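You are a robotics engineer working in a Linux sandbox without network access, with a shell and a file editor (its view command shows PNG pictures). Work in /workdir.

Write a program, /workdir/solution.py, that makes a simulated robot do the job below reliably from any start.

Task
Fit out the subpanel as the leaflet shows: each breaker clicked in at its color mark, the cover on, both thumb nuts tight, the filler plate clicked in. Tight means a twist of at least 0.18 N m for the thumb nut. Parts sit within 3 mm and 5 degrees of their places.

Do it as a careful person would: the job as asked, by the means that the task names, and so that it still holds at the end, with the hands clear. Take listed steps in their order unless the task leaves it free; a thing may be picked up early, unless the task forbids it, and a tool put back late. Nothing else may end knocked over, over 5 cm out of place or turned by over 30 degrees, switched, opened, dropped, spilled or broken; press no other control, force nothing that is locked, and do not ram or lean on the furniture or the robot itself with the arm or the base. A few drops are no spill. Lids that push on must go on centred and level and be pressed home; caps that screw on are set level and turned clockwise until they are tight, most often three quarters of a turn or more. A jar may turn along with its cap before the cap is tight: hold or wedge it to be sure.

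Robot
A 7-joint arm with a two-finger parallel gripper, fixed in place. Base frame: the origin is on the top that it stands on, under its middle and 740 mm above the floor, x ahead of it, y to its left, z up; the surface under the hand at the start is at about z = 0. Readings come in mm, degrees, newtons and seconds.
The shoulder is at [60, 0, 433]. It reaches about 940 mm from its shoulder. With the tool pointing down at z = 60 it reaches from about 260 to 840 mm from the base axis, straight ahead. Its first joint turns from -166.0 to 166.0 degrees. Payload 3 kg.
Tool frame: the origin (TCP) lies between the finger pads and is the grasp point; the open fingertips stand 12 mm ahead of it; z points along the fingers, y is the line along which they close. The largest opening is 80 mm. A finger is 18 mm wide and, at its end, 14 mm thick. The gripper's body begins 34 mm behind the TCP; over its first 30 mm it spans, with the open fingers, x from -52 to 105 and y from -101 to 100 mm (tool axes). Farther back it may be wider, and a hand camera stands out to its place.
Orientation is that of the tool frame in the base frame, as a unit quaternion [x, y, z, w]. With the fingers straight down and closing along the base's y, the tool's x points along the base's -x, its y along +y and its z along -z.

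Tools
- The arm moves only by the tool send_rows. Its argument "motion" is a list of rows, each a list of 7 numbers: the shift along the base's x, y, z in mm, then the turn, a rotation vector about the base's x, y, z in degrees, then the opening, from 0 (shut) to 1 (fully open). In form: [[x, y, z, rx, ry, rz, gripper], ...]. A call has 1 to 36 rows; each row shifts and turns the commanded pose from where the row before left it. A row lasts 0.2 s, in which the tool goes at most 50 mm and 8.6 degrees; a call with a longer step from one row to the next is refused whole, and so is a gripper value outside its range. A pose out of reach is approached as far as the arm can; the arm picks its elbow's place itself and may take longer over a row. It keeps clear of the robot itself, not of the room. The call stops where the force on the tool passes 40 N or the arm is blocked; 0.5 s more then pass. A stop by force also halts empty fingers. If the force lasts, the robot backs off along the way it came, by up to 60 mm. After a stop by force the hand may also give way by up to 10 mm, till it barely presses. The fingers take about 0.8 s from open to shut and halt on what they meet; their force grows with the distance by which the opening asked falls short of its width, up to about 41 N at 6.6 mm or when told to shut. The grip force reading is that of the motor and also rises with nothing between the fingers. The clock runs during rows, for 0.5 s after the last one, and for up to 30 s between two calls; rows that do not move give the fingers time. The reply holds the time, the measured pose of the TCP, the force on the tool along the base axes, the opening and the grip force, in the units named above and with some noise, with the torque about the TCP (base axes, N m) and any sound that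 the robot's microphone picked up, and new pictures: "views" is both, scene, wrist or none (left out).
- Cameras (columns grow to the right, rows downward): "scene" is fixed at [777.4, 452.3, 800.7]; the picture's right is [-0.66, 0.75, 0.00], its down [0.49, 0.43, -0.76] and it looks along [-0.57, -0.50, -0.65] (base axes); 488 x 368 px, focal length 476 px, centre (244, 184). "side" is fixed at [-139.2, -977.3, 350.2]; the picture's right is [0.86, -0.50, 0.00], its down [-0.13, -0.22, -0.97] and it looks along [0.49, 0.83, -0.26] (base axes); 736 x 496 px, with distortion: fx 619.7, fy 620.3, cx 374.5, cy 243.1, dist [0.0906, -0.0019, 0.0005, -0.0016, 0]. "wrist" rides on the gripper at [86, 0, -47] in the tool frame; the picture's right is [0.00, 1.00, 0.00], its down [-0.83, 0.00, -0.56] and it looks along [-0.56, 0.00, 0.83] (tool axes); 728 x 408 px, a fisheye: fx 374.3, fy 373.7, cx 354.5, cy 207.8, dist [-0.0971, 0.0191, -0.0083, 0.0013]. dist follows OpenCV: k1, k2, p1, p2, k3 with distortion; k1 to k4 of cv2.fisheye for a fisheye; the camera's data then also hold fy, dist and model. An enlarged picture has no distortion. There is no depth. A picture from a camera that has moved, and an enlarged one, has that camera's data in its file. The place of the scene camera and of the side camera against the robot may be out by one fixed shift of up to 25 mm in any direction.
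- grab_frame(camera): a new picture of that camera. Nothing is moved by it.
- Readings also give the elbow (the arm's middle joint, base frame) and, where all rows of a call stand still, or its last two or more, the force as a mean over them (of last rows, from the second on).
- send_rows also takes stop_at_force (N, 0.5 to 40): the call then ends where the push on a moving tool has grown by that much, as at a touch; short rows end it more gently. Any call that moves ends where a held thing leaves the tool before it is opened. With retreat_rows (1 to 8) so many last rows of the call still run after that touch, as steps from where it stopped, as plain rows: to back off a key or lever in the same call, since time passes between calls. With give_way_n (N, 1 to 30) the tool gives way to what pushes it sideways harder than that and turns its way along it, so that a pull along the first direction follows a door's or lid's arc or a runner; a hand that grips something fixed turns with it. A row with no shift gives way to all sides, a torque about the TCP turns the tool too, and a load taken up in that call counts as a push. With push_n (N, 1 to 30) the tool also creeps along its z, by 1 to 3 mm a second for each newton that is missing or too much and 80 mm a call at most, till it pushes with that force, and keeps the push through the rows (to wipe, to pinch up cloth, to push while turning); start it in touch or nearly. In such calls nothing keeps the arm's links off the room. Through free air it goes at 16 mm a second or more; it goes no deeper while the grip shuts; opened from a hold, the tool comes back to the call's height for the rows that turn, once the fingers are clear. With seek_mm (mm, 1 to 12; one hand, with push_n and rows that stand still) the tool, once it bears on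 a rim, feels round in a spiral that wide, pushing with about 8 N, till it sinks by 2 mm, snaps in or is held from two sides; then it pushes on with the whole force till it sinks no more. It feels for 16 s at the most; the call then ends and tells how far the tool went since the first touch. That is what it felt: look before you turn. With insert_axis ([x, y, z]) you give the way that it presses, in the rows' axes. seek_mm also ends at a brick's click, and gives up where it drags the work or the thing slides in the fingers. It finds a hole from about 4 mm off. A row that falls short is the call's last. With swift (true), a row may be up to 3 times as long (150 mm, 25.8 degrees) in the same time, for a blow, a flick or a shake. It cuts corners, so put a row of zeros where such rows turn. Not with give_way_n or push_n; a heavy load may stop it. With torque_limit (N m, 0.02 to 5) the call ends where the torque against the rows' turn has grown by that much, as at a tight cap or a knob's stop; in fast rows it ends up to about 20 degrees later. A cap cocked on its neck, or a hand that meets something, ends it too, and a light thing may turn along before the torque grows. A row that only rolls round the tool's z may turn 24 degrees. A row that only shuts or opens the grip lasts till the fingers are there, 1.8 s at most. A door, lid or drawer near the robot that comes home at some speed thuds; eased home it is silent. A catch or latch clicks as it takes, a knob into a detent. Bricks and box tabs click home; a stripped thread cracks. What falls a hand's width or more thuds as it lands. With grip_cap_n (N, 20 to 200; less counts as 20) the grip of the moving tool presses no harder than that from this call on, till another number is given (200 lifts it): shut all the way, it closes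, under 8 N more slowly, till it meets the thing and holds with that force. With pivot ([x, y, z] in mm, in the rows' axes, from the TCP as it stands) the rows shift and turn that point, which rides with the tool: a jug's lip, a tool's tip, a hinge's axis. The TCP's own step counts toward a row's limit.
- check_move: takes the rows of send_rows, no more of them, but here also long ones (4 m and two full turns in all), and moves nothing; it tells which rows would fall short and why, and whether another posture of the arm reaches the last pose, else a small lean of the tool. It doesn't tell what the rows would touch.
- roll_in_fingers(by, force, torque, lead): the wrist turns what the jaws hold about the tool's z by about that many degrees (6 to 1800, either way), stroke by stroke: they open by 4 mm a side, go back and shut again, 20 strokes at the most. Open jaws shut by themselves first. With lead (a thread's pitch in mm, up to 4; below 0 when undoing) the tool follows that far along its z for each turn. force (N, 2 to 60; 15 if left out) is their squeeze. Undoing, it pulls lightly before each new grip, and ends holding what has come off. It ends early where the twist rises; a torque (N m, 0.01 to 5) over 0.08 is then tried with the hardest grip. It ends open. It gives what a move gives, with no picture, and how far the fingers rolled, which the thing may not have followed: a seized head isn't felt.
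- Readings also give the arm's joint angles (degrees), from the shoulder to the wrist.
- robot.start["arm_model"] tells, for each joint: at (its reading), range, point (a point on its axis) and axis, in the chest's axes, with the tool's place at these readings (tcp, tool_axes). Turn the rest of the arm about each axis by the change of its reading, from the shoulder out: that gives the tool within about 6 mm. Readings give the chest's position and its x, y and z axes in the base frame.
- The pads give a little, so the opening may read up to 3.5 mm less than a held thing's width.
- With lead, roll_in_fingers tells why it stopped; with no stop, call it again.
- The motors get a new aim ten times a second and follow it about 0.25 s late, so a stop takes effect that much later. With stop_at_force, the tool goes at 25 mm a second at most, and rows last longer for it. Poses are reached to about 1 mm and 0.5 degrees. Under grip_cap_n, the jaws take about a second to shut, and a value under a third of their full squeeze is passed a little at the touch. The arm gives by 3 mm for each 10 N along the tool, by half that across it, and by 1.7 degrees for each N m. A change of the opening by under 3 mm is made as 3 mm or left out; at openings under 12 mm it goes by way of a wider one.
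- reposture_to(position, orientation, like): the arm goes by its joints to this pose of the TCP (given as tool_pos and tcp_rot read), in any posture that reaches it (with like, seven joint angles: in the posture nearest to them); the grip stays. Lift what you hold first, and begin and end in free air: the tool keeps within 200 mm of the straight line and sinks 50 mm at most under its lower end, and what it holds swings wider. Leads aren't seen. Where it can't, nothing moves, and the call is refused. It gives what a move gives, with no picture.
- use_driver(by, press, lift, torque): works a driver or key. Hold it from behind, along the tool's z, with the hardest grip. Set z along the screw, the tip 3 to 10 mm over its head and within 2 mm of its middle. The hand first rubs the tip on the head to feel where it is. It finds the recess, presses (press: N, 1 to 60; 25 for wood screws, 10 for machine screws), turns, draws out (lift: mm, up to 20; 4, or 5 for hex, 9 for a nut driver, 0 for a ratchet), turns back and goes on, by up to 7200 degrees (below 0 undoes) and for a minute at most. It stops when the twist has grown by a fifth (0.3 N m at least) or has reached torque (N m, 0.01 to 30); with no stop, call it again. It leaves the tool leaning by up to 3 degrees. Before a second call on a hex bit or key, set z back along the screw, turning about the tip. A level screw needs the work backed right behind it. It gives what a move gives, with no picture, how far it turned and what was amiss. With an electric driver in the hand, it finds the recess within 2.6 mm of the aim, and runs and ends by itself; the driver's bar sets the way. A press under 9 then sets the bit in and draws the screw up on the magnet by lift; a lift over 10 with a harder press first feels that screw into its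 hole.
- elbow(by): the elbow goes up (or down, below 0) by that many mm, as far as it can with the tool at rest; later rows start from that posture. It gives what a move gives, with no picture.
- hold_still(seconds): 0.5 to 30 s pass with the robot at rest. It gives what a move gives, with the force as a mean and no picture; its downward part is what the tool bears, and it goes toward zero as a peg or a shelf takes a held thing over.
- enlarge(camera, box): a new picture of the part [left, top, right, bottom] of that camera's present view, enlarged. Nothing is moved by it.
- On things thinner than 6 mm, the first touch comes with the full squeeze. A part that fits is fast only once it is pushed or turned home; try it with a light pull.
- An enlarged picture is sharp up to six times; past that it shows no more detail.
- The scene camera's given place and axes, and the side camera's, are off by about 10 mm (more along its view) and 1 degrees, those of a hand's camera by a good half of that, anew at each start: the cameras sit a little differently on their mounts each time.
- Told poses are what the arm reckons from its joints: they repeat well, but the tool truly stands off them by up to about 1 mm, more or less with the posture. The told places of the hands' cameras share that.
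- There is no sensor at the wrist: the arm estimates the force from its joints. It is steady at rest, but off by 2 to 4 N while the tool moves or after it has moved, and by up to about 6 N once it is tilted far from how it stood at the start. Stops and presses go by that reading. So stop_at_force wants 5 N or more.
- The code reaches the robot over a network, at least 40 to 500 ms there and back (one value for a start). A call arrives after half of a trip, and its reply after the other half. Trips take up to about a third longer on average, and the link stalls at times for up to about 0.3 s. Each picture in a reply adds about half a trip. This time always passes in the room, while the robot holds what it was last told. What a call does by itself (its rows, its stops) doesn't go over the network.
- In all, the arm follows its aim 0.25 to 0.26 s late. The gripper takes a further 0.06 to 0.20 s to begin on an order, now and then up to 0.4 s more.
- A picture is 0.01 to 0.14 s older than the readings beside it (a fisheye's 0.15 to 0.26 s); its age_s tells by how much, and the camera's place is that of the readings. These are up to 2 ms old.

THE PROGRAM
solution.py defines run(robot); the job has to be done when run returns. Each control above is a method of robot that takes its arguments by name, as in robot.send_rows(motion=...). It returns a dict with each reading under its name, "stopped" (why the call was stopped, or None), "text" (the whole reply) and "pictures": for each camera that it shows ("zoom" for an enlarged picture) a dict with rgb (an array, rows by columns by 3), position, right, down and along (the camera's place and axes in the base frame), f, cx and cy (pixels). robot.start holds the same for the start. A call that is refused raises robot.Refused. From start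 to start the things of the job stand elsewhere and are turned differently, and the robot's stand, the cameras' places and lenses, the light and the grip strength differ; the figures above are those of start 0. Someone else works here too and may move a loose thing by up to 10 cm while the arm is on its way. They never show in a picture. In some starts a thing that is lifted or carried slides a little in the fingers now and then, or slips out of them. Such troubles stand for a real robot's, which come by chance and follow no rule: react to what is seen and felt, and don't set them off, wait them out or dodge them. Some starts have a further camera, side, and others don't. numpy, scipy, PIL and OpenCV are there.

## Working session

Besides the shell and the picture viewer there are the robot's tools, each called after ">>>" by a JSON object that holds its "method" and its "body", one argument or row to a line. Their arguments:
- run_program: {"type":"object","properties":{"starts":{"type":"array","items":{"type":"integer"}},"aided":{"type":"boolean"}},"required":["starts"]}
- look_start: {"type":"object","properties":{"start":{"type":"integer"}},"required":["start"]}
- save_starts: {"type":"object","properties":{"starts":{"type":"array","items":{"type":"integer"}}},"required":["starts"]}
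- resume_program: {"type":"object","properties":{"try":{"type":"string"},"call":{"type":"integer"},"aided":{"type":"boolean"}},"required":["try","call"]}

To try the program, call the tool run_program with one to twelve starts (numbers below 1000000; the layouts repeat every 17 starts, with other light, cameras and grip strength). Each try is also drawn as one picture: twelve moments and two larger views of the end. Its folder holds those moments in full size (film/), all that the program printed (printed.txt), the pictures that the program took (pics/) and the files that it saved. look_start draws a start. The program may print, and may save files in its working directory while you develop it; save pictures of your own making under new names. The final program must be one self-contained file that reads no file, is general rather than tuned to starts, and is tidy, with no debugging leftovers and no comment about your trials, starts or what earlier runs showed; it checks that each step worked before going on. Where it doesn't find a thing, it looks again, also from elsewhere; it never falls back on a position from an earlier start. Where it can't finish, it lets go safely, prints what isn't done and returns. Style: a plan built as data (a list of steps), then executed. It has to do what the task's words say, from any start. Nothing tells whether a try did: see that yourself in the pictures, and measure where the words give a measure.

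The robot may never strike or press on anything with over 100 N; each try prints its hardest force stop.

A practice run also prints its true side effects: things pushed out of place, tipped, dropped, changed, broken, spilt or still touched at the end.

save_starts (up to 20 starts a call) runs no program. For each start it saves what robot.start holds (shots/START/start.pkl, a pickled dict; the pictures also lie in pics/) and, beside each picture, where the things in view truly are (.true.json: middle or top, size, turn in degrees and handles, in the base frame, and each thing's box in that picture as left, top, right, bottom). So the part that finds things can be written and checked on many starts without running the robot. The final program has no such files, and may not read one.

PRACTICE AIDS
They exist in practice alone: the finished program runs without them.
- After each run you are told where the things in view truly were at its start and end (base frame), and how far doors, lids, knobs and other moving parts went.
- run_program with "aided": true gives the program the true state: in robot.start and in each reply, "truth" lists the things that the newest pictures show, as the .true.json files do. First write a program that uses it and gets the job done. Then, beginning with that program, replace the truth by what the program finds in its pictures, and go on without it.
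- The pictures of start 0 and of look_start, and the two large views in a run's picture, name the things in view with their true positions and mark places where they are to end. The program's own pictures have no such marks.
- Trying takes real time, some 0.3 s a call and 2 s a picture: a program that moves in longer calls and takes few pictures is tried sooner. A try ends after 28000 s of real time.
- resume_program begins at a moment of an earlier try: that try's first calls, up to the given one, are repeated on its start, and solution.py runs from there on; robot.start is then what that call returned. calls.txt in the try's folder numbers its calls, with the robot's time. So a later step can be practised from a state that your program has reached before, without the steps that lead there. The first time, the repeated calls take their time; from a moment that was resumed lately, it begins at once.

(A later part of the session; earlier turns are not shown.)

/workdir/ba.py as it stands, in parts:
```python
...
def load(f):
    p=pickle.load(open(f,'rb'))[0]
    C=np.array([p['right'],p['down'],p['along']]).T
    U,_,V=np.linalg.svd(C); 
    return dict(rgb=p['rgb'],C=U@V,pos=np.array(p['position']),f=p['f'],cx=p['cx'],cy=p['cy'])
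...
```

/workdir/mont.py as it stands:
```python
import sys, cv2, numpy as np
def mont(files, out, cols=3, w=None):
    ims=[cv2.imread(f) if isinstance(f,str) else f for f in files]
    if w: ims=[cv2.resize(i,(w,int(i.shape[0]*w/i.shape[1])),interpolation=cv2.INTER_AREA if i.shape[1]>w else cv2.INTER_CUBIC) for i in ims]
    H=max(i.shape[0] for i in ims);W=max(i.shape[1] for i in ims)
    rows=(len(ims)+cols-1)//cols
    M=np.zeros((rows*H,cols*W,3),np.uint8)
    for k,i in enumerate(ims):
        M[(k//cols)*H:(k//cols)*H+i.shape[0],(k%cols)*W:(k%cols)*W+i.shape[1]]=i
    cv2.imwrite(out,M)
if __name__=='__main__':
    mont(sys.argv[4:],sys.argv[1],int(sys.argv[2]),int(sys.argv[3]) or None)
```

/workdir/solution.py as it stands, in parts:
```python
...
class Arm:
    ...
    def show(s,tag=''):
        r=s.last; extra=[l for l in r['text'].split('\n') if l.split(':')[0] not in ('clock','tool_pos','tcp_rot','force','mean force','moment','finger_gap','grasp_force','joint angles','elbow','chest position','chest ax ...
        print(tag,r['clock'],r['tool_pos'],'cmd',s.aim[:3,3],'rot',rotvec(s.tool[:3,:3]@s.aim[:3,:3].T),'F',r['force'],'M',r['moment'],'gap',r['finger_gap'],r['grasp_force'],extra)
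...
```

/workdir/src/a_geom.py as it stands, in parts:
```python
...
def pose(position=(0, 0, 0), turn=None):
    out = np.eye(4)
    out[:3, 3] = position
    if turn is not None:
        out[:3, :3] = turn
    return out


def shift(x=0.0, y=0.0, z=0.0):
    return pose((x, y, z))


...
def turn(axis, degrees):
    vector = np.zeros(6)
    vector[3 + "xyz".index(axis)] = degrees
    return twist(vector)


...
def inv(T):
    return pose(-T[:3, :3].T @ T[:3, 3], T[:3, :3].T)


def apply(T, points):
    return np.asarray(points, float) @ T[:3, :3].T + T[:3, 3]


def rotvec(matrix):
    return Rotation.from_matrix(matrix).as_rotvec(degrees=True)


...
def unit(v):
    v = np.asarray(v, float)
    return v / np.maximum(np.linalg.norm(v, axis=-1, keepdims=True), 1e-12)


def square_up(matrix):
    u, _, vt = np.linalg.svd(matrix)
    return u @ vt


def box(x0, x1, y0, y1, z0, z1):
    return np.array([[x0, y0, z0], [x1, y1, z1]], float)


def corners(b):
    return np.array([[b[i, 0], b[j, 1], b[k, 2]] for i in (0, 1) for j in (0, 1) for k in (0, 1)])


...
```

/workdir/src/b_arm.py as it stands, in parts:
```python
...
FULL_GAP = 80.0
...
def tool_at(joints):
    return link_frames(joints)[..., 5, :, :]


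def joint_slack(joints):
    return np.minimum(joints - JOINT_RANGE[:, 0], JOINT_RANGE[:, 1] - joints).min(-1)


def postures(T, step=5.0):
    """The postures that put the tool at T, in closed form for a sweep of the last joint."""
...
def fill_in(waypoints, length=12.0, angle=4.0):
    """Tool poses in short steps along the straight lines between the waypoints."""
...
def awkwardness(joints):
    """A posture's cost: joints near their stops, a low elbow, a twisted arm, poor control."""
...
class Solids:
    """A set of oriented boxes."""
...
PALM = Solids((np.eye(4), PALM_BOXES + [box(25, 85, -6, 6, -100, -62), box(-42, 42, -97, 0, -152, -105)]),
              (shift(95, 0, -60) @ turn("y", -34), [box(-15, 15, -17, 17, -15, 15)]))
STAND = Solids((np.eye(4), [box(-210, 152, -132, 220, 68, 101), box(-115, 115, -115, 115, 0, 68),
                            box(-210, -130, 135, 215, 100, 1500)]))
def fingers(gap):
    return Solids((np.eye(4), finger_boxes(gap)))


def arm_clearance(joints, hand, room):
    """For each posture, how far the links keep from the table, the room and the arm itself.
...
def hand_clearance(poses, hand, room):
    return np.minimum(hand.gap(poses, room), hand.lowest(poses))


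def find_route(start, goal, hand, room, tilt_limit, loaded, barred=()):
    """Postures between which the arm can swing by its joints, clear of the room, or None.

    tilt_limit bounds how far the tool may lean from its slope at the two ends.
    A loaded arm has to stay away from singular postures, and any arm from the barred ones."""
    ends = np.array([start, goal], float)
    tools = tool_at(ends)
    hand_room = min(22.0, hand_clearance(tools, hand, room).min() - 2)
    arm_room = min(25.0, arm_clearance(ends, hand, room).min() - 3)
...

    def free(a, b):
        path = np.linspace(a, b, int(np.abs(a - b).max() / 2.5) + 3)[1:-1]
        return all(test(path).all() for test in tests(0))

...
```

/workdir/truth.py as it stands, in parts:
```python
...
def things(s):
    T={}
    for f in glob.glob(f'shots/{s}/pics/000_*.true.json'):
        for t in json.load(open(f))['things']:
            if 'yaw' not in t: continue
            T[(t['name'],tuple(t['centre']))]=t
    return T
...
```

View /workdir/v/a.png

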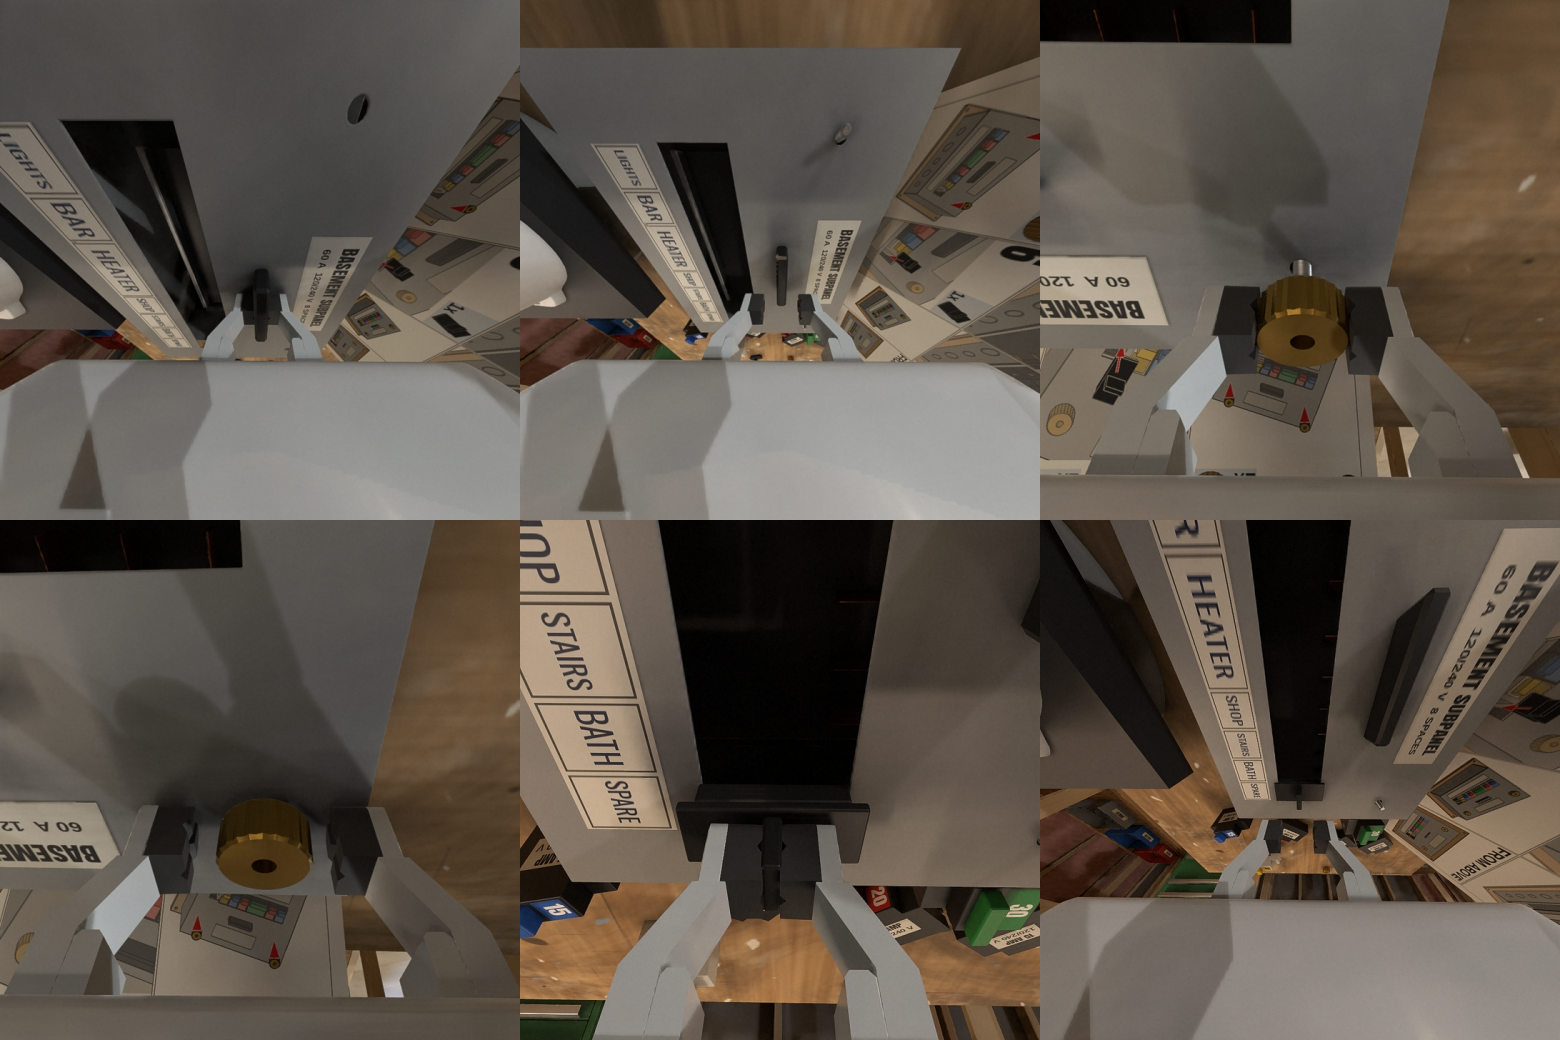

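View /workdir/runs/015_start51/film.png

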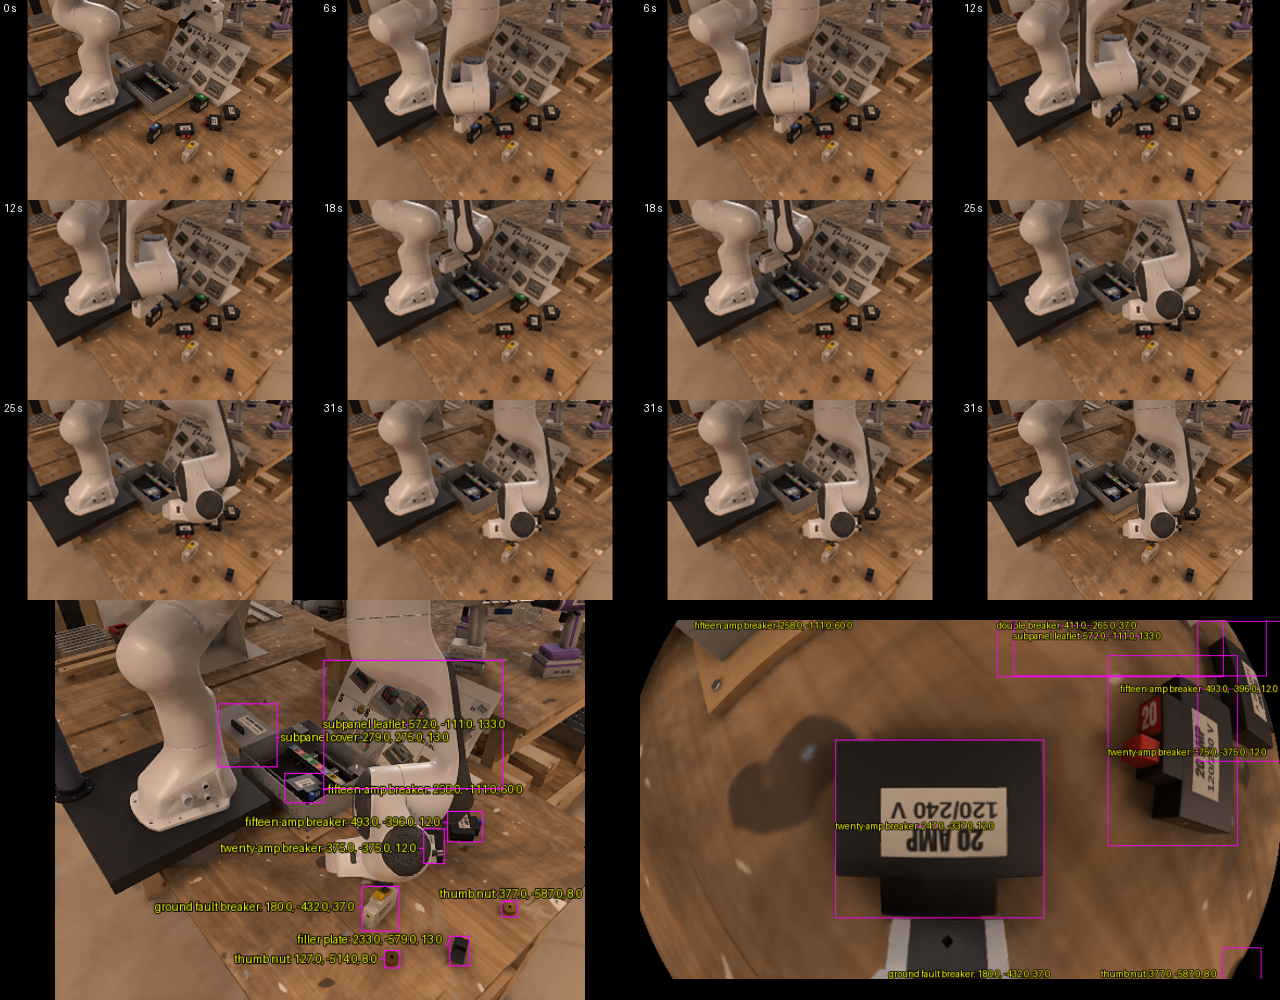

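```bash
cd /workdir && cat truth.py | head -30; cat fitdev.py; ls shots | tr '\n' ' '
```

```text
import json,pickle,sys,glob
def things(s):
    T={}
    for f in glob.glob(f'shots/{s}/pics/000_*.true.json'):
        for t in json.load(open(f))['things']:
            if 'yaw' not in t: continue
            T[(t['name'],tuple(t['centre']))]=t
    return T
if __name__=='__main__':
  for s in map(int,sys.argv[1:]):
    d=pickle.load(open(f'shots/{s}/start.pkl','rb'))
    w=d['pictures']['wrist']
    print(s,s%17,d['tool_pos'],d['pictures']['scene']['position'], list(d['pictures']), w['f'],w['cx'],w['cy'],w['dist'])
    print('   ','; '.join(f"{k[0][:7] if k[0][:3]!='sub' else k[0]} {[int(x) for x in k[1]]} y{t['yaw']:.0f} t{t['tilt']}" for k,t in sorted(things(s).items())))
exec(open('src/a_geom.py').read())
import pickle
from scipy.ndimage import map_coordinates
class View:
    def __init__(s,p,mount=np.eye(4)):
        s.rgb=p['rgb']; s.told=pose(p['position'],square_up(np.array([p['right'],p['down'],p['along']]).T))
        s.f,s.cx,s.cy=p['f'],p['cx'],p['cy']; s.mount=mount
        s.img=cv2.GaussianBlur(s.rgb.astype(np.float32),(0,0),0.8)
    def pix(s,q): return np.stack([s.cx+s.f*q[...,0]/q[...,2],s.cy+s.f*q[...,1]/q[...,2]],-1)
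def box_edges(b):
    out=[]
    for ax in range(3):
        if b[1,ax]==b[0,ax]: continue
        o=[a for a in range(3) if a!=ax]
        for i in ((0,1) if b[0,o[0]]!=b[1,o[0]] else (0,)):
            for j in ((0,1) if b[0,o[1]]!=b[1,o[1]] else (0,)):
                A=np.zeros(3);A[o[0]]=b[i,o[0]];A[o[1]]=b[j,o[1]];B=A.copy();A[ax]=b[0,ax];B[ax]=b[1,ax]; out.append((A,B))
    return out
def ring(c,r,n=16):
    a=np.arange(n+1)*2*np.pi/n; r=r/np.cos(np.pi/n); P=np.array(c)+r*np.c_[np.cos(a),np.sin(a),0*a]
    return list(zip(P[:-1],P[1:]))
def fit(views,build,x0,sig,radii=(3,1.5,.7),gap=3.,dbg=None):
    """build(x)-> (edges array (n,2,3), boxes, [T object->camera for each view])"""
    x=np.array(x0,float); E0=build(x)[0]
    cnt=np.maximum(1,(np.linalg.norm(E0[:,1]-E0[:,0],axis=1)/gap).astype(int))
    idx=np.repeat(np.arange(len(E0)),cnt); sh=np.concatenate([(np.arange(n)+.5)/n for n in cnt])[:,None]
    def allpix(x):
        E,_,Ts=build(x); P=E[idx,0]*(1-sh)+E[idx,1]*sh
        return [v.pix(apply(T,P)) for v,T in zip(views,Ts)]
    for rad in radii:
        E,B,Ts=build(x); P=E[idx,0]*(1-sh)+E[idx,1]*sh; D=unit(E[idx,1]-E[idx,0])
        base=allpix(x); dpix=[allpix(x+np.eye(len(x))[k]*.01) for k in range(len(x))]
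        J=[];G=[];keep=[]
        t=np.linspace(-rad*1.5,rad*1.5,61)
        for i,(v,T) in enumerate(zip(views,Ts)):
            q=apply(T,P); u=base[i]; tg=v.pix(apply(T,P+D*.1))-u; L=np.linalg.norm(tg,axis=1)*10; tg=unit(tg); n=tg[:,::-1]*[1,-1]; sc=v.f/q[:,2]
            ok=(q[:,2]>10)&(u>8).all(1)&(u<np.array(v.rgb.shape[1::-1])-8).all(1)&~rays_blocked(inv(T)[:3,3],P,B)
            if v.rgb.shape[0]==728 and v.f<600: ok&=~((u[:,1]>510)&(abs(u[:,0]-352)>150))
            u,n,tg,sc,L=u[ok],n[ok],tg[ok],sc[ok],L[ok]
            prof=0
            for a in (-.3,0,.3):
                c=u[:,None]+tg[:,None]*(a*gap*L*.7)[:,None,None]+n[:,None]*(t[None]*sc[:,None])[...,None]
                s=lambda c:np.stack([map_coordinates(v.img[...,k],[c[...,1],c[...,0]],order=1,mode='nearest') for k in range(3)],-1)
                prof=prof+(s(c+n[:,None])-s(c-n[:,None]))/3
            g=np.linalg.norm(prof,axis=-1)
            G.append(g); J.append(np.stack([((d[i][ok]-u)*n).sum(1)/sc/.01 for d in dpix],1)); keep.append((u,n,sc))
        G=np.concatenate(G);J=np.concatenate(J)
        pk=np.zeros_like(G,bool); pk[:,1:-1]=(G[:,1:-1]>G[:,:-2])&(G[:,1:-1]>=G[:,2:])
        off=np.zeros_like(G); den=G[:,:-2]-2*G[:,1:-1]+G[:,2:]; off[:,1:-1]=.5*(G[:,:-2]-G[:,2:])/np.where(den<0,den,-1)
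        tt=t+np.clip(off,-1,1)*(t[1]-t[0]); S=pk*G**2/(G**2+30**2)
        dx=np.zeros(len(x))
        for sg in np.geomspace(rad*.6,rad*.2,8):
            d=J@dx; w=S*np.exp(-.5*((tt-d[:,None])/sg)**2); W=w.sum(1); tar=(w*tt).sum(1)/(W+1e-9); W=W/(W+.3)
            H=(J.T*W)@J/.25**2+np.diag(1/np.array(sig,float)**2)
            dx=np.linalg.solve(H,J.T@(W*tar)/.25**2-(x-x0)/np.array(sig,float)**2)
        x=x+dx
    if dbg is not None:
        k=0;U=allpix(x)
        for v,(u,n,sc) in zip(views,keep):
            im=(255*(v.rgb[:,:,::-1]/255.)**.7).astype(np.uint8).copy()
            for a,b,c in zip(u,n,sc):
                p=a+b*c*(J[k]@dx); cv2.circle(im,(int(round(p[0])),int(round(p[1]))),1,(0,255,0) if W[k]>.3 else (0,0,255),-1);k+=1
            dbg.append(im)
    return x,np.sqrt(np.diag(np.linalg.inv(H))),np.sqrt((W*(tar-J@dx)**2).sum()/W.sum()),W.mean()
def V(n,R='runs/005_start0/'): return View(pickle.load(open(R+n+'.pkl','rb'))[0],twist(np.load('x0.npy')))
def measure(names,par,model,T0,fixed=(),radii=(3,2,1.5,.7,.5),out='v/a.png',cols=2,w=None,camsig=.6,R='runs/005_start0/',gap=3.):
    views=[V(n,R) for n in names]; keys=list(par); n=len(keys)
    def build(x):
        solids,extra=model(**dict(zip(keys,x[:n])))
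        E=np.array([e for b in solids for e in box_edges(b)]+list(extra))
        T=flat(x[n],x[n+1],x[n+2],x[n+3]); T=pose(T0[:3,3])@T@pose(turn=T0[:3,:3])
        return E,solids,[inv(v.told@v.mount@twist(x[n+4+6*i:n+10+6*i]))@T for i,v in enumerate(views)]
    x0=np.r_[list(par.values()),np.zeros(4+6*len(views))]; sig=np.r_[[1e-3 if k in fixed else 1.5 for k in keys],5,5,5,.3,([camsig]*3+[.1]*3)*len(views)]
    dbg=[]; x,s,rms,q=fit(views,build,x0,sig,radii,dbg=dbg,gap=gap)
    print({k:(round(float(a),2),round(float(b),2)) for k,a,b in zip(keys,x,s)}); print('pose',(x[n:n+4]+[*T0[:2,3],yaw_of(T0),0]).round(2),'rms',round(rms,3),round(q,2)); print(x[n+4:].reshape(-1,6).round(2).tolist())
    from mont import mont; mont(dbg,out,cols,w)
0 1 10 1000 1001 1002 102 11 12 13 14 15 16 17 2 21 3 34 38 4 5 51 6 68 7 8 85 9 999999 
```

```bash
cd /workdir && python3 mont.py v/a.png 4 420 $(for s in 1 2 3 4 5 6 7 8 9 10 11 12 13 14 15 16; do ls shots/$s/pics/*scene.png; done)
```

```text
(no output)
```

View /workdir/v/a.png

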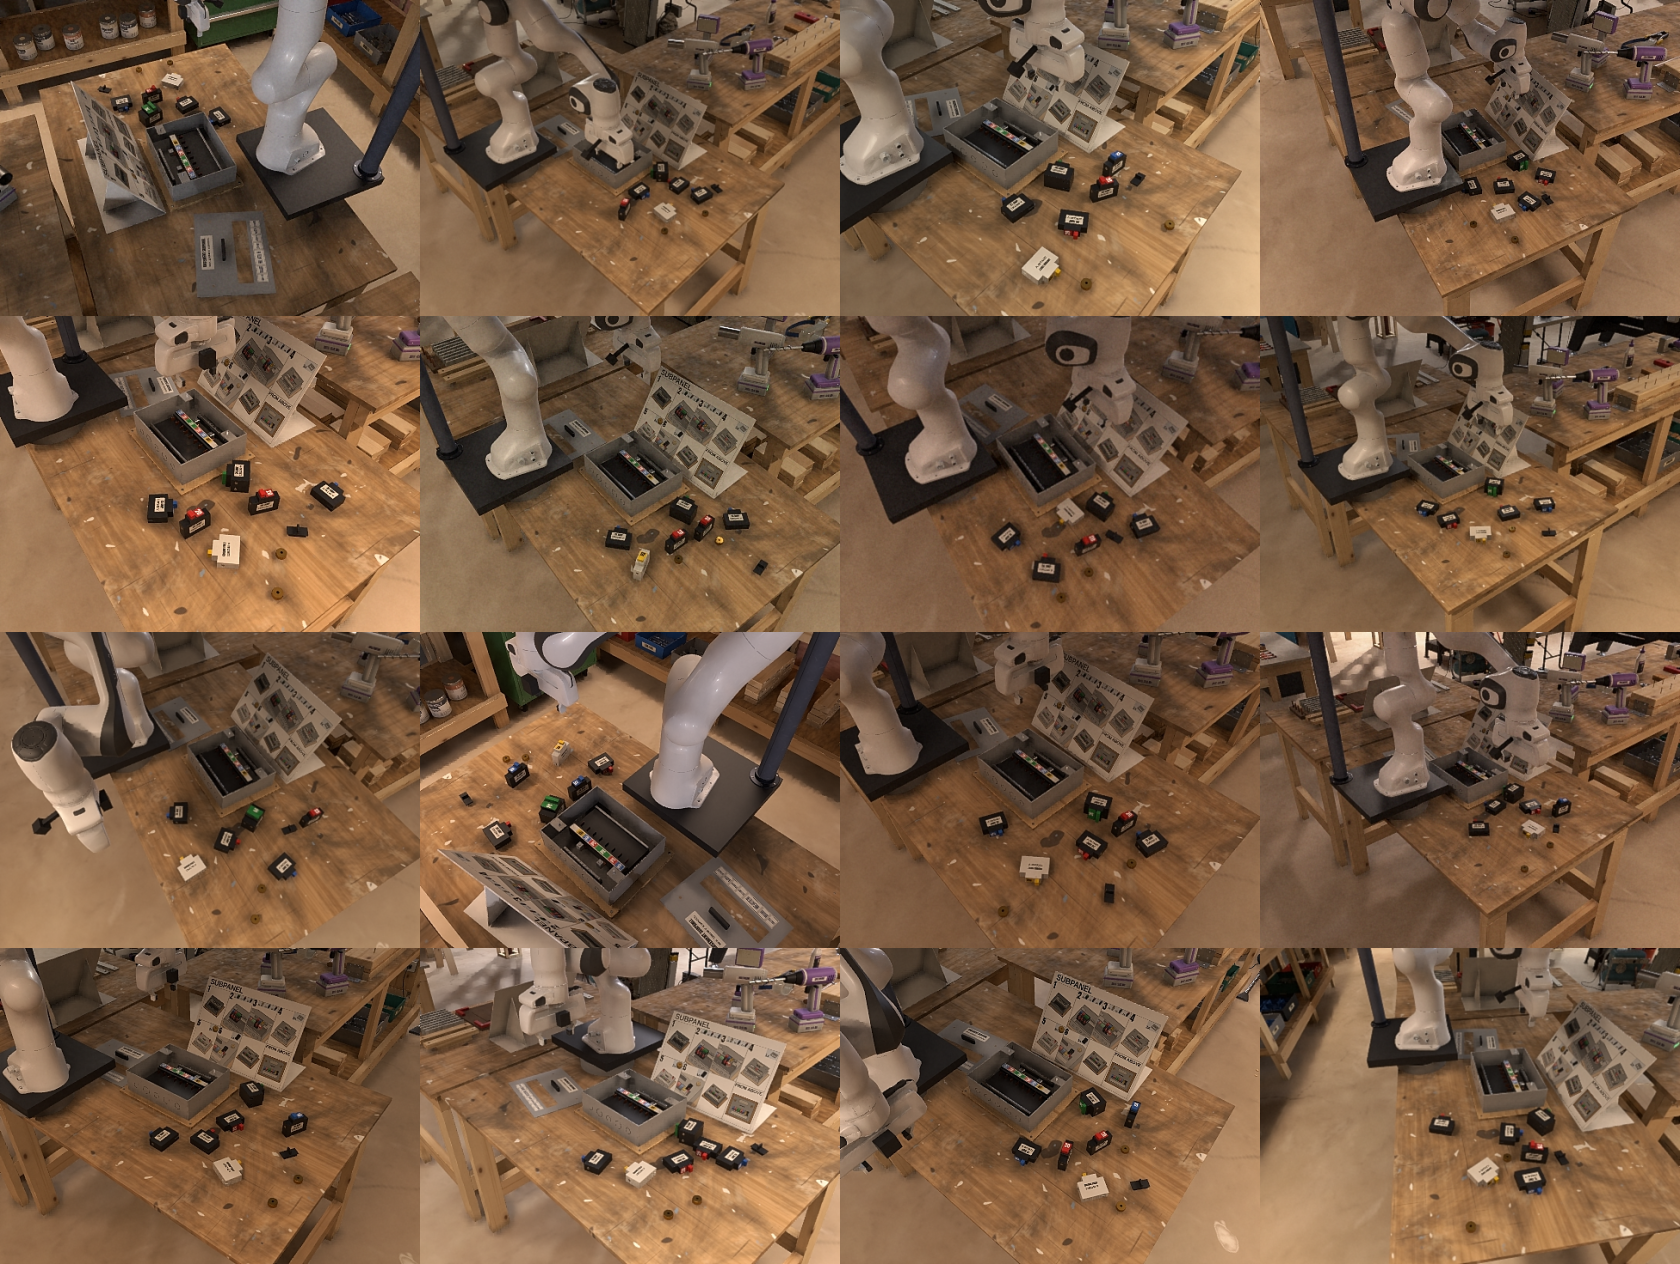

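```bash
cd /workdir && cat > t5.py <<'EOF'
import json,glob,math,numpy as np
from truth import things
print(json.load(open('shots/0/pics/000_scene.true.json')).keys())
d=json.load(open('shots/0/pics/000_scene.true.json'))
for k,v in d.items():
    if k!='things': print(k,v)
print([t for t in d['things'] if 'yaw' not in t][:3])
for s in range(17):
    T=things(s); o=[]
    for (n,c),t in sorted(T.items()):
        x,y=c[0]-60,c[1]
        o.append(f"{n[:3] if n[:3]!='sub' else n[9:12]}({math.hypot(x,y):.0f},{math.degrees(math.atan2(y,x)):.0f}){'L' if t['tilt']>45 else ''}"+(f"y{t['yaw']:.0f}" if n[:3]=='sub' else ''))
    print(s,' '.join(o))
EOF
python3 t5.py; cat lib0.py | head -40
```

```text
dict_keys(['time_s', 'things'])
time_s 0.0
[]
0 dou(440,-37) fif(284,-74) fif(587,-42)L fil(604,-73) gro(445,-74) cov(352,51)y-91 thu(518,-83) thu(667,-62) twe(385,-61)L twe(490,-50)L
1 dou(509,-53) fif(319,-76)L fif(648,-54)L fil(769,-56) gro(599,-76)L cov(333,39)y-110 thu(710,-80) thu(752,-70) twe(461,-70)L twe(569,-62)
2 dou(599,-56)L fif(556,-69)L fif(781,-62)L fil(843,-59) gro(692,-73)L cov(216,12)y-92 thu(730,-81) thu(828,-69) twe(553,-81) twe(682,-60)L
3 dou(457,-53)L fif(359,-71)L fif(618,-48) fil(683,-52) gro(527,-87)L cov(296,39)y-120 lea(555,-16)y-94 thu(627,-85) thu(763,-64) twe(526,-71)L twe(584,-58)
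4 dou(387,-9)L fif(161,-30)L fif(387,-42)L fil(460,-37) gro(305,-54)L cov(538,71)y-77 lea(567,15)y-91 thu(259,-77) thu(410,-68) twe(292,-27)L twe(463,-22)L
5 dou(593,34)L fif(476,14)L fif(849,37)L fil(795,27) gro(675,15)L cov(343,99)y-15 lea(652,69)y-1 thu(787,21) thu(830,14) twe(578,16) twe(692,29)
6 dou(556,-58)L fif(429,-81)L fif(718,-55)L fil(834,-66) gro(553,-85) cov(211,30)y-89 lea(562,-28)y-85 thu(617,-75) thu(692,-64) twe(583,-71) twe(637,-63)
7 dou(500,-51)L fif(326,-88)L fif(634,-53)L fil(567,-60) gro(407,-60)L cov(283,46)y-76 lea(538,-21)y-87 thu(555,-85) thu(558,-74) twe(466,-83)L twe(512,-68)
8 dou(500,-46)L fif(304,-80)L fif(716,-52)L fil(766,-64) gro(565,-77)L cov(308,45)y-119 thu(694,-79) thu(639,-68) twe(426,-79)L twe(585,-60)L
9 dou(565,-68) fif(369,-91)L fif(745,-74)L fil(684,-64) gro(564,-95)L cov(196,18)y-84 thu(796,-87) thu(740,-82) twe(559,-80)L twe(731,-58)
10 dou(369,-43) fif(298,-59) fif(516,-60) fil(657,-50) gro(430,-78) cov(356,62)y-99 thu(539,-70) thu(597,-67) twe(284,-85)L twe(525,-36)L
11 dou(648,35)L fif(379,16)L fif(811,29)L fil(760,15) gro(565,9)L cov(321,102)y-13 lea(659,66)y-3 thu(590,-4) thu(781,23) twe(658,23)L twe(735,31)
12 dou(408,-37)L fif(335,-50)L fif(602,-49) fil(593,-59) gro(512,-65)L cov(327,57)y-99 thu(594,-85) thu(601,-69) twe(335,-77)L twe(488,-48)L
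13 dou(675,40)L fif(418,13)L fif(799,28) fil(793,20) gro(661,10)L cov(308,93)y2 lea(711,59)y1 thu(807,6) thu(839,14) twe(552,18)L twe(606,27)L
14 dou(507,-16)L fif(575,-49)L fif(674,-12)L fil(682,-3) gro(631,-37)L cov(303,-99)y-12 thu(793,-33) thu(764,-26) twe(622,-25)L twe(596,-16)L
15 dou(621,35)L fif(469,11)L fif(759,32) fil(809,16) gro(685,11)L cov(305,98)y7 thu(745,23) thu(781,9) twe(584,15) twe(665,22)
16 dou(567,-55)L fif(538,-67)L fif(712,-72)L fil(694,-61) gro(640,-81)L cov(222,28)y-98 lea(608,-29)y-87 thu(776,-87) thu(609,-73) twe(414,-90)L twe(646,-67)
import numpy as np, cv2, math, pickle, json
from scipy.spatial.transform import Rotation as Rot
def down(yaw=0.0):
    # tool pointing down, yaw about base z (0: closing along y, camera toward -x)
    return Rot.from_euler('z',yaw,degrees=True).as_matrix()@np.diag([-1.,1,-1])
CAM_P=np.array([86.,0,-47]); 
CAM_R=np.array([[0,1,0],[-.8273,0,-.5619],[-.5619,0,.8273]]).T  # columns right, down, along in tool
class Arm:
    def __init__(s,robot):
        s.r=robot; s.last=robot.start
        s.p=np.array(robot.start['tool_pos'],float); s.R=Rot.from_quat(robot.start['tcp_rot']).as_matrix(); s.g=1.0
        s.n=0
    def sync(s):
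        s.p=np.array(s.last['tool_pos'],float); s.R=Rot.from_quat(s.last['tcp_rot']).as_matrix()
    def go(s,p=None,R=None,g=None,step=45,rstep=8,hold=0,**kw):
        p=s.p if p is None else np.array(p,float); R=s.R if R is None else R
        if g is not None: s.g=g
        d=p-s.p; rv=Rot.from_matrix(R@s.R.T).as_rotvec(degrees=True)
        n=max(1,int(math.ceil(max(np.linalg.norm(d)/step,np.linalg.norm(rv)/rstep))))
        rows=[[*map(float,d/n),*map(float,rv/n),s.g]]*n+[[0,0,0,0,0,0,s.g]]*hold
        while rows:
            s.last=s.r.send_rows(motion=rows[:36],**kw); rows=rows[36:]
            if s.last['stopped']: s.sync(); return s.last
        s.p=p; s.R=R
        return s.last
    def cam_at(s,eye,target,yaw_hint=None,**kw):
        pass
    def snap(s,name,cam='wrist',box=None):
        r=s.r.grab_frame(camera=cam) if box is None else s.r.enlarge(camera=cam,box=list(box))
        p=list(r['pictures'].values())[0]
        cv2.imwrite(name+'.png',p['rgb'][:,:,::-1]); pickle.dump((p,r.get('truth'),s.last['tool_pos'],s.last['tcp_rot']),open(name+'.pkl','wb'))
        return p
def look_pose(eye,target,up):
    # camera at eye looking at target; picture's up ~ up
    a=np.array(target,float)-eye; a/=np.linalg.norm(a)
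    d=-np.array(up,float); d-=a*(d@a); d/=np.linalg.norm(d)
    C=np.array([np.cross(d,a),d,a]).T
    R=C@CAM_R.T
    U,_,V=np.linalg.svd(R); R=U@V
    return np.array(eye,float)-R@CAM_P,R
```

```bash
cd /workdir && cat runs/015_start51/pics/015_wrist.json | head -c 900; echo; cat runs/015_start51/pics/013_zoom.json | head -c 700; echo; python3 - <<'EOF'
import pickle,numpy as np
d=pickle.load(open('shots/0/start.pkl','rb')); print({k:(v if k!='rgb' else v.shape) for k,v in d['pictures']['wrist'].items()})
exec(open('src/a_geom.py').read()); exec(open('src/b_arm.py').read())
np.set_printoptions(suppress=True,precision=1,linewidth=150)
q=np.array([[19.2,8.2,-47.8,166,-142.6,-10.4,21]])
print(tool_at(q)[0,:3,3],arm_clearance(q,PALM+fingers(42),STAND))
CAM=pose([86,0,-47],square_up(np.array([[0,1,0],[-.8273,0,-.5619],[-.5619,0,.8273]]).T))
for q in ([0,0,0,100,0,50,180-360],[0,-10,0,110,0,40,-180],[0,-5,0,105,0,42,-180],[0,5,0,80,0,124,0],[0,-15,0,118,0,38,-180],[0,-20,0,125,0,36,-180]):
    T=tool_at(np.array(q,float)); C=T@CAM; print(q,T[:3,3],C[:3,3],np.degrees(np.arctan2(C[0,2],-C[2,2])))
EOF
```

```text
{"position": [247.7, -131.0, 212.8], "right": [-0.9978, -0.0665, -0.005], "down": [-0.0576, 0.8242, 0.5634], "along": [-0.0333, 0.5624, -0.8263], "f": 374.3, "cx": 354.5, "cy": 207.8, "fy": 373.7, "dist": [-0.0971, 0.0191, -0.0083, 0.0013], "model": "fisheye", "age_s": 0.241}
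{"position": [247.7, -131.0, 212.8], "right": [-0.9978, -0.0664, -0.005], "down": [-0.0576, 0.8242, 0.5634], "along": [-0.0332, 0.5624, -0.8263], "f": 169.7, "cx": 363.9, "cy": 363.9, "age_s": 0.233}
{'position': array([ 114. , -442.2,  351.4]), 'right': array([-1.1e-03,  1.0e+00,  5.0e-04]), 'down': array([8.273e-01, 6.000e-04, 5.619e-01]), 'along': array([ 0.5619,  0.0011, -0.8273]), 'f': 374.3, 'cx': 354.5, 'cy': 207.8, 'fy': 373.7, 'dist': array([-0.0971,  0.0191, -0.0083,  0.0013]), 'model': 'fisheye', 'age_s': 0.233, 'rgb': (408, 728, 3)}
[241.8 -44.2 165.3] [11.8]
[0, 0, 0, 100, 0, 50, -180] [714.7   0.  628.3] [765.7  -0.  712. ] -4.18424467796938
[0, -10, 0, 110, 0, 40, -180] [679.3   0.  671.1] [715.   -0.  762.4] 5.815755322030618
[0, -5, 0, 105, 0, 42, -180] [703.9   0.  660.6] [742.8  -0.  750.6] 3.815755322030612
[0, 5, 0, 80, 0, 124, 0] [521.7   0.  632.6] [469.3   0.  715.4] 5.184244677969394
[0, -15, 0, 118, 0, 38, -180] [649.3   0.  648.1] [686.5  -0.  738.7] 4.815755322030607
[0, -20, 0, 125, 0, 36, -180] [620.4   0.  633. ] [657.6  -0.  723.6] 4.815755322030615
```

```bash
cd /workdir && python3 - <<'EOF'
import numpy as np
exec(open('src/a_geom.py').read()); exec(open('src/b_arm.py').read())
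np.set_printoptions(suppress=True,precision=1,linewidth=150)
CAM=pose([86,0,-47],square_up(np.array([[0,1,0],[-.8273,0,-.5619],[-.5619,0,.8273]]).T))
print(CAM.round(3), (shift(86,0,-47)@turn('y',-34.2)@turn('z',90)).round(3))
for lean in (5,12):
  for roll in (0,90,180,270):
    for r in (380,440):
        C=shift(60+r,0,560)@turn('y',-lean)@turn('z',roll)@pose(turn=np.array([[0,-1,0],[-1,0,0],[0,0,-1]]).T)
        T=C@inv(CAM); Q=postures(T)
        if len(Q): a=awkwardness(Q); print(lean,roll,r,T[:3,3],Q[a.argmin()],a.min().round(1))
EOF
```

```text
[[  0.   -0.8  -0.6  86. ]
 [  1.    0.    0.    0. ]
 [  0.   -0.6   0.8 -47. ]
 [  0.    0.    0.    1. ]] [[  0.   -0.8  -0.6  86. ]
 [  1.    0.    0.    0. ]
 [  0.   -0.6   0.8 -47. ]
 [  0.    0.    0.    1. ]]
5 0 380 [403.    0.  469.2] [  37.3  -75.   -39.7  170.6  -63.8   50.3 -138. ] 42.8
5 0 440 [463.    0.  469.2] [   1.1  -44.4   -1.7  167.7   -2.9   17.4 -178. ] 15.8
5 90 380 [447.6 -44.7 473.1] [-15.4 -25.7  -5.7 140.8  32.1  75.8  57. ] 2.5
5 90 440 [507.6 -44.7 473.1] [-18.  -15.4  -0.7 131.5  35.   74.7  57. ] 1.5
5 180 380 [492.2  -0.  477. ] [ 44.   -3.9 -42.9 112.5  -1.8  99.5   2. ] 6.1
5 180 440 [552.2  -0.  477. ] [-18.9   8.4  20.3  99.2  -2.  102.1   2. ] 4.8
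5 270 380 [447.6  44.7 473.1] [ 29.7 -25.6  -6.9 140.3 -36.6  79.  -53. ] 2.9
5 270 440 [507.6  44.7 473.1] [ 12.1 -15.5   6.1 131.7 -33.7  73.9 -58. ] 2.2
12 0 380 [414.4   0.  465.4] [ 18.4 -37.6  -5.  150.5 148.5 -24.5  37. ] 15.9
12 0 440 [474.4   0.  465.4] [ 19.9 -26.1  -8.5 141.8 147.  -21.3  37. ] 9.9
12 90 380 [458.1 -44.7 474.7] [-15.  -27.2  -5.7 143.1  35.7  70.3  52. ] 2.8
12 90 440 [518.1 -44.7 474.7] [-15.9 -16.8  -2.3 133.9  38.4  68.7  52. ] 1.9
12 180 380 [501.9  -0.  484. ] [ 24.1  -6.6 -23.  115.1  -1.9  93.2   2. ] 3.3
12 180 440 [561.9  -0.  484. ] [-31.    5.3  32.4 102.4  -2.2  95.3   2. ] 5.7
12 270 380 [458.1  44.7 474.7] [ 28.9 -27.1  -6.4 142.5 -40.6  73.9 -48. ] 3.1
12 270 440 [518.1  44.7 474.7] [ 10.5 -16.9   7.2 134.1 -37.   67.8 -53. ] 2.5
```

```bash
cd /workdir && cat > src/c_view.py <<'EOF'


# --------------------------------------------------------------------------
# Pictures
# --------------------------------------------------------------------------

CAMERA_ON_TOOL = shift(86, 0, -47) @ turn("y", -34.2) @ turn("z", 90)


class View:
    """A picture of the wrist camera. mount corrects the camera's told place."""

    def __init__(self, picture, mount):
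        self.rgb = picture["rgb"]
        self.size = np.array(self.rgb.shape[1::-1])
        axes = np.array([picture["right"], picture["down"], picture["along"]], float).T
        self.told = pose(picture["position"], square_up(axes))
        self.camera = self.told @ mount
        self.focal = np.array([picture["f"], picture.get("fy", picture["f"])])
        self.centre = np.array([picture["cx"], picture["cy"]])
        self.fisheye = picture["dist"] if picture.get("model") == "fisheye" else None
        self.smooth = cv2.GaussianBlur(self.rgb.astype(np.float32), (0, 0), 0.8)

    @property
    def eye(self):
        return self.camera[:3, 3]

    def pixels(self, points):
        """Where points in the camera's frame show."""
        if self.fisheye is None:
            return self.centre + self.focal * points[..., :2] / np.maximum(points[..., 2:], 1e-3)
        off_axis = np.maximum(np.linalg.norm(points[..., :2], axis=-1, keepdims=True), 1e-9)
        angle = np.minimum(np.arctan2(off_axis, points[..., 2:]), 1.4)
        bent = angle * np.polyval([*self.fisheye[::-1], 1], angle ** 2)
        return self.centre + self.focal * points[..., :2] * bent / off_axis

    def project(self, points):
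        return self.pixels(apply(inv(self.camera), points))

    def shows(self, pixels, margin=3):
        return ((pixels > margin) & (pixels < self.size - 1 - margin)).all(-1)

    def sample(self, pixels):
        """Colours at an array of pixels with two leading dimensions."""
        return cv2.remap(self.smooth, pixels.astype(np.float32), None, cv2.INTER_LINEAR,
                         borderMode=cv2.BORDER_REPLICATE)
EOF
cat > src/e_hand.py <<'EOF'


# --------------------------------------------------------------------------
# The hand: moving, gripping, looking
# --------------------------------------------------------------------------

class Trouble(Exception):
    """Something did not go as planned."""


class Hand:
    def __init__(self, robot):
        self.robot = robot
        self.reply = robot.start
        self.aim = self.pose
        self.opening = min(1.0, self.gap / FULL_GAP)
        self.mount = np.eye(4)
        self.lens = View(robot.start["pictures"]["wrist"], self.mount)
        self.sounds = ""

    @property
    def pose(self):
        return pose(self.reply["tool_pos"], Rotation.from_quat(self.reply["tcp_rot"]).as_matrix())

    @property
    def joints(self):
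        return np.array(self.reply["joint angles"], float)

    @property
    def gap(self):
        return self.reply["finger_gap"]

    @property
    def force(self):
        return np.array(self.reply.get("mean force", self.reply["force"]), float)

    def call(self, control, **arguments):
        try:
            self.reply = getattr(self.robot, control)(**arguments)
        except self.robot.Refused as refusal:
            raise Trouble(f"{control} was refused: {refusal}") from None
        self.sounds += " ".join(line for line in self.reply["text"].splitlines() if line.startswith("heard"))
        return self.reply

    def rows(self, poses):
        return [[*(B[:3, 3] - A[:3, 3]).tolist(), *rotvec(B[:3, :3] @ A[:3, :3].T).tolist(), self.opening]
                for A, B in zip(poses, poses[1:])]

    def move(self, *waypoints, step=40.0, rest=0, **options):
        """Takes the tool through the waypoints, step mm a row; tells whether it got there."""
        rows = self.rows(fill_in([self.aim, *waypoints], step, 8.0)) if waypoints else []
        rows += [[0.0] * 6 + [self.opening]] * rest
        for first in range(0, len(rows), 36):
            reply = self.call("send_rows", motion=rows[first:first + 36], **options)
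            if reply["stopped"] or "out of reach" in reply["text"]:
                self.aim = self.pose
                return False
        if "push_n" in options:
            self.aim = self.pose
        elif waypoints:
            self.aim = waypoints[-1]
        return True

    def jaws(self, width):
        self.opening = width / FULL_GAP
        self.move(rest=1)

    def reposture(self, joints):
        T = tool_at(joints)
        self.call("reposture_to", position=T[:3, 3].tolist(), like=joints.tolist(),
                  orientation=Rotation.from_matrix(T[:3, :3]).as_quat().tolist())
        self.aim = self.pose if self.reply["stopped"] else T
        if self.reply["stopped"]:
            raise Trouble(f"the arm was stopped: {self.reply['stopped']}")

    def swing(self, joints, room):
        """Takes the empty hand to a posture, round the things in the room."""
        route = find_route(self.joints, joints, PALM + fingers(self.opening * FULL_GAP), room)
        if route is None:
            raise Trouble("the arm finds no way round the things")
        for posture in route:
            self.reposture(posture)

    def look(self, points=None):
        """The whole picture, or the part of it round the points enlarged."""
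        if points is None:
            return View(self.robot.grab_frame(camera="wrist")["pictures"]["wrist"], self.mount)
        pixels = self.lens.pixels(apply(inv(self.pose @ CAMERA_ON_TOOL @ self.mount), points))
        low, high = pixels.min(0), pixels.max(0)
        half = np.minimum(max((high - low).max() / 2, 45), self.lens.size / 2)
        middle = np.clip((low + high) / 2, half, self.lens.size - half)
        frame = np.r_[middle - half, middle + half].round().astype(int).tolist()
        return View(self.robot.enlarge(camera="wrist", box=frame)["pictures"]["zoom"], self.mount)
EOF
python3 - <<'EOF'
import re
s=open('src/b_arm.py').read()
i=s.index('def find_route')
s=s[:i]+'''def find_route(start, goal, hand, room):
    """Postures between which the arm can swing by its joints, clear of the room, or None."""
    ends = np.array([start, goal], float)
    tools = tool_at(ends)
    hand_room = min(25.0, hand_clearance(tools, hand, room).min() - 2)
    arm_room = min(25.0, arm_clearance(ends, hand, room).min() - 3)
    slopes = tools[:, 2, :3]
    leeway = 40 + math.degrees(math.acos(np.clip(slopes[0] @ slopes[1], -1, 1))) / 2
    chance = np.random.default_rng(0)

    def tests(spare):
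        return (lambda q: joint_slack(q) > min(9 * spare, joint_slack(ends).min()) - 0.01,
                lambda q: tool_at(q)[:, 2, :3] @ unit(slopes.sum(0)) > math.cos(math.radians(leeway)),
                lambda q: hand_clearance(tool_at(q), hand, room) > hand_room + 15 * spare,
                lambda q: arm_clearance(q, hand, room) > arm_room + 10 * spare)
'''+s[s.index('\n    def free(a, b):'):]
open('src/b_arm.py','w').write(s)
EOF
cat > e4.py <<'EOF'
import sys,pickle
def run(robot):
    sys.stdout=open('log.txt','w',buffering=1)
    h=Hand(robot)
    h.move(pose([*h.aim[:2,3],max(h.aim[2,3],400)],h.aim[:3,:3]))
    room=STAND+Solids((np.eye(4),[box(200,1200,-1000,1000,0,310),box(-300,200,-1000,-200,0,310),box(-300,200,250,1000,0,310)]))
    az=[-80,-40,0,40,80]
    if h.joints[0]>0: az=az[::-1]
    out=[]
    for a in az:
        h.swing(np.array([a,0,0,107,0,99,0.]),room); h.move(rest=1)
        r=robot.grab_frame(camera='wrist'); out.append((a,None,r['pictures']['wrist'],r['truth'],h.pose)); print(a,h.joints,h.reply['clock'])
        for t in r['truth']:
            if 'yaw' not in t or 'leaf' in t['name']: continue
            c=np.array(t['centre']); d=math.degrees(math.atan2(c[1],c[0]-60))
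            if abs(np.clip(d,-80,80)-a)>20 or 'cover' in t['name']: continue
            c=c+np.r_[np.random.normal(0,8,2),0]
            v=h.look(c+corners(box(-60,60,-60,60,-10,10)))
            out.append((a,t,dict(rgb=v.rgb,position=v.told[:3,3],right=v.told[:3,0],down=v.told[:3,1],along=v.told[:3,2],f=v.focal[0],cx=v.centre[0],cy=v.centre[1]),None,h.pose))
    pickle.dump(out,open('survey.pkl','wb'))
EOF
cat src/a_geom.py src/b_arm.py src/c_view.py src/e_hand.py e4.py > solution.py && python3 -c "
exec(open('solution.py').read())
print((tool_at(np.array([0,0,0,107,0,99,0.]))@CAMERA_ON_TOOL).round(2))"
```

```text
[[-0.0000e+00  9.9000e-01  1.4000e-01  4.6550e+02]
 [ 1.0000e+00  0.0000e+00  0.0000e+00  0.0000e+00]
 [-0.0000e+00  1.4000e-01 -9.9000e-01  5.7094e+02]
 [ 0.0000e+00  0.0000e+00  0.0000e+00  1.0000e+00]]
```

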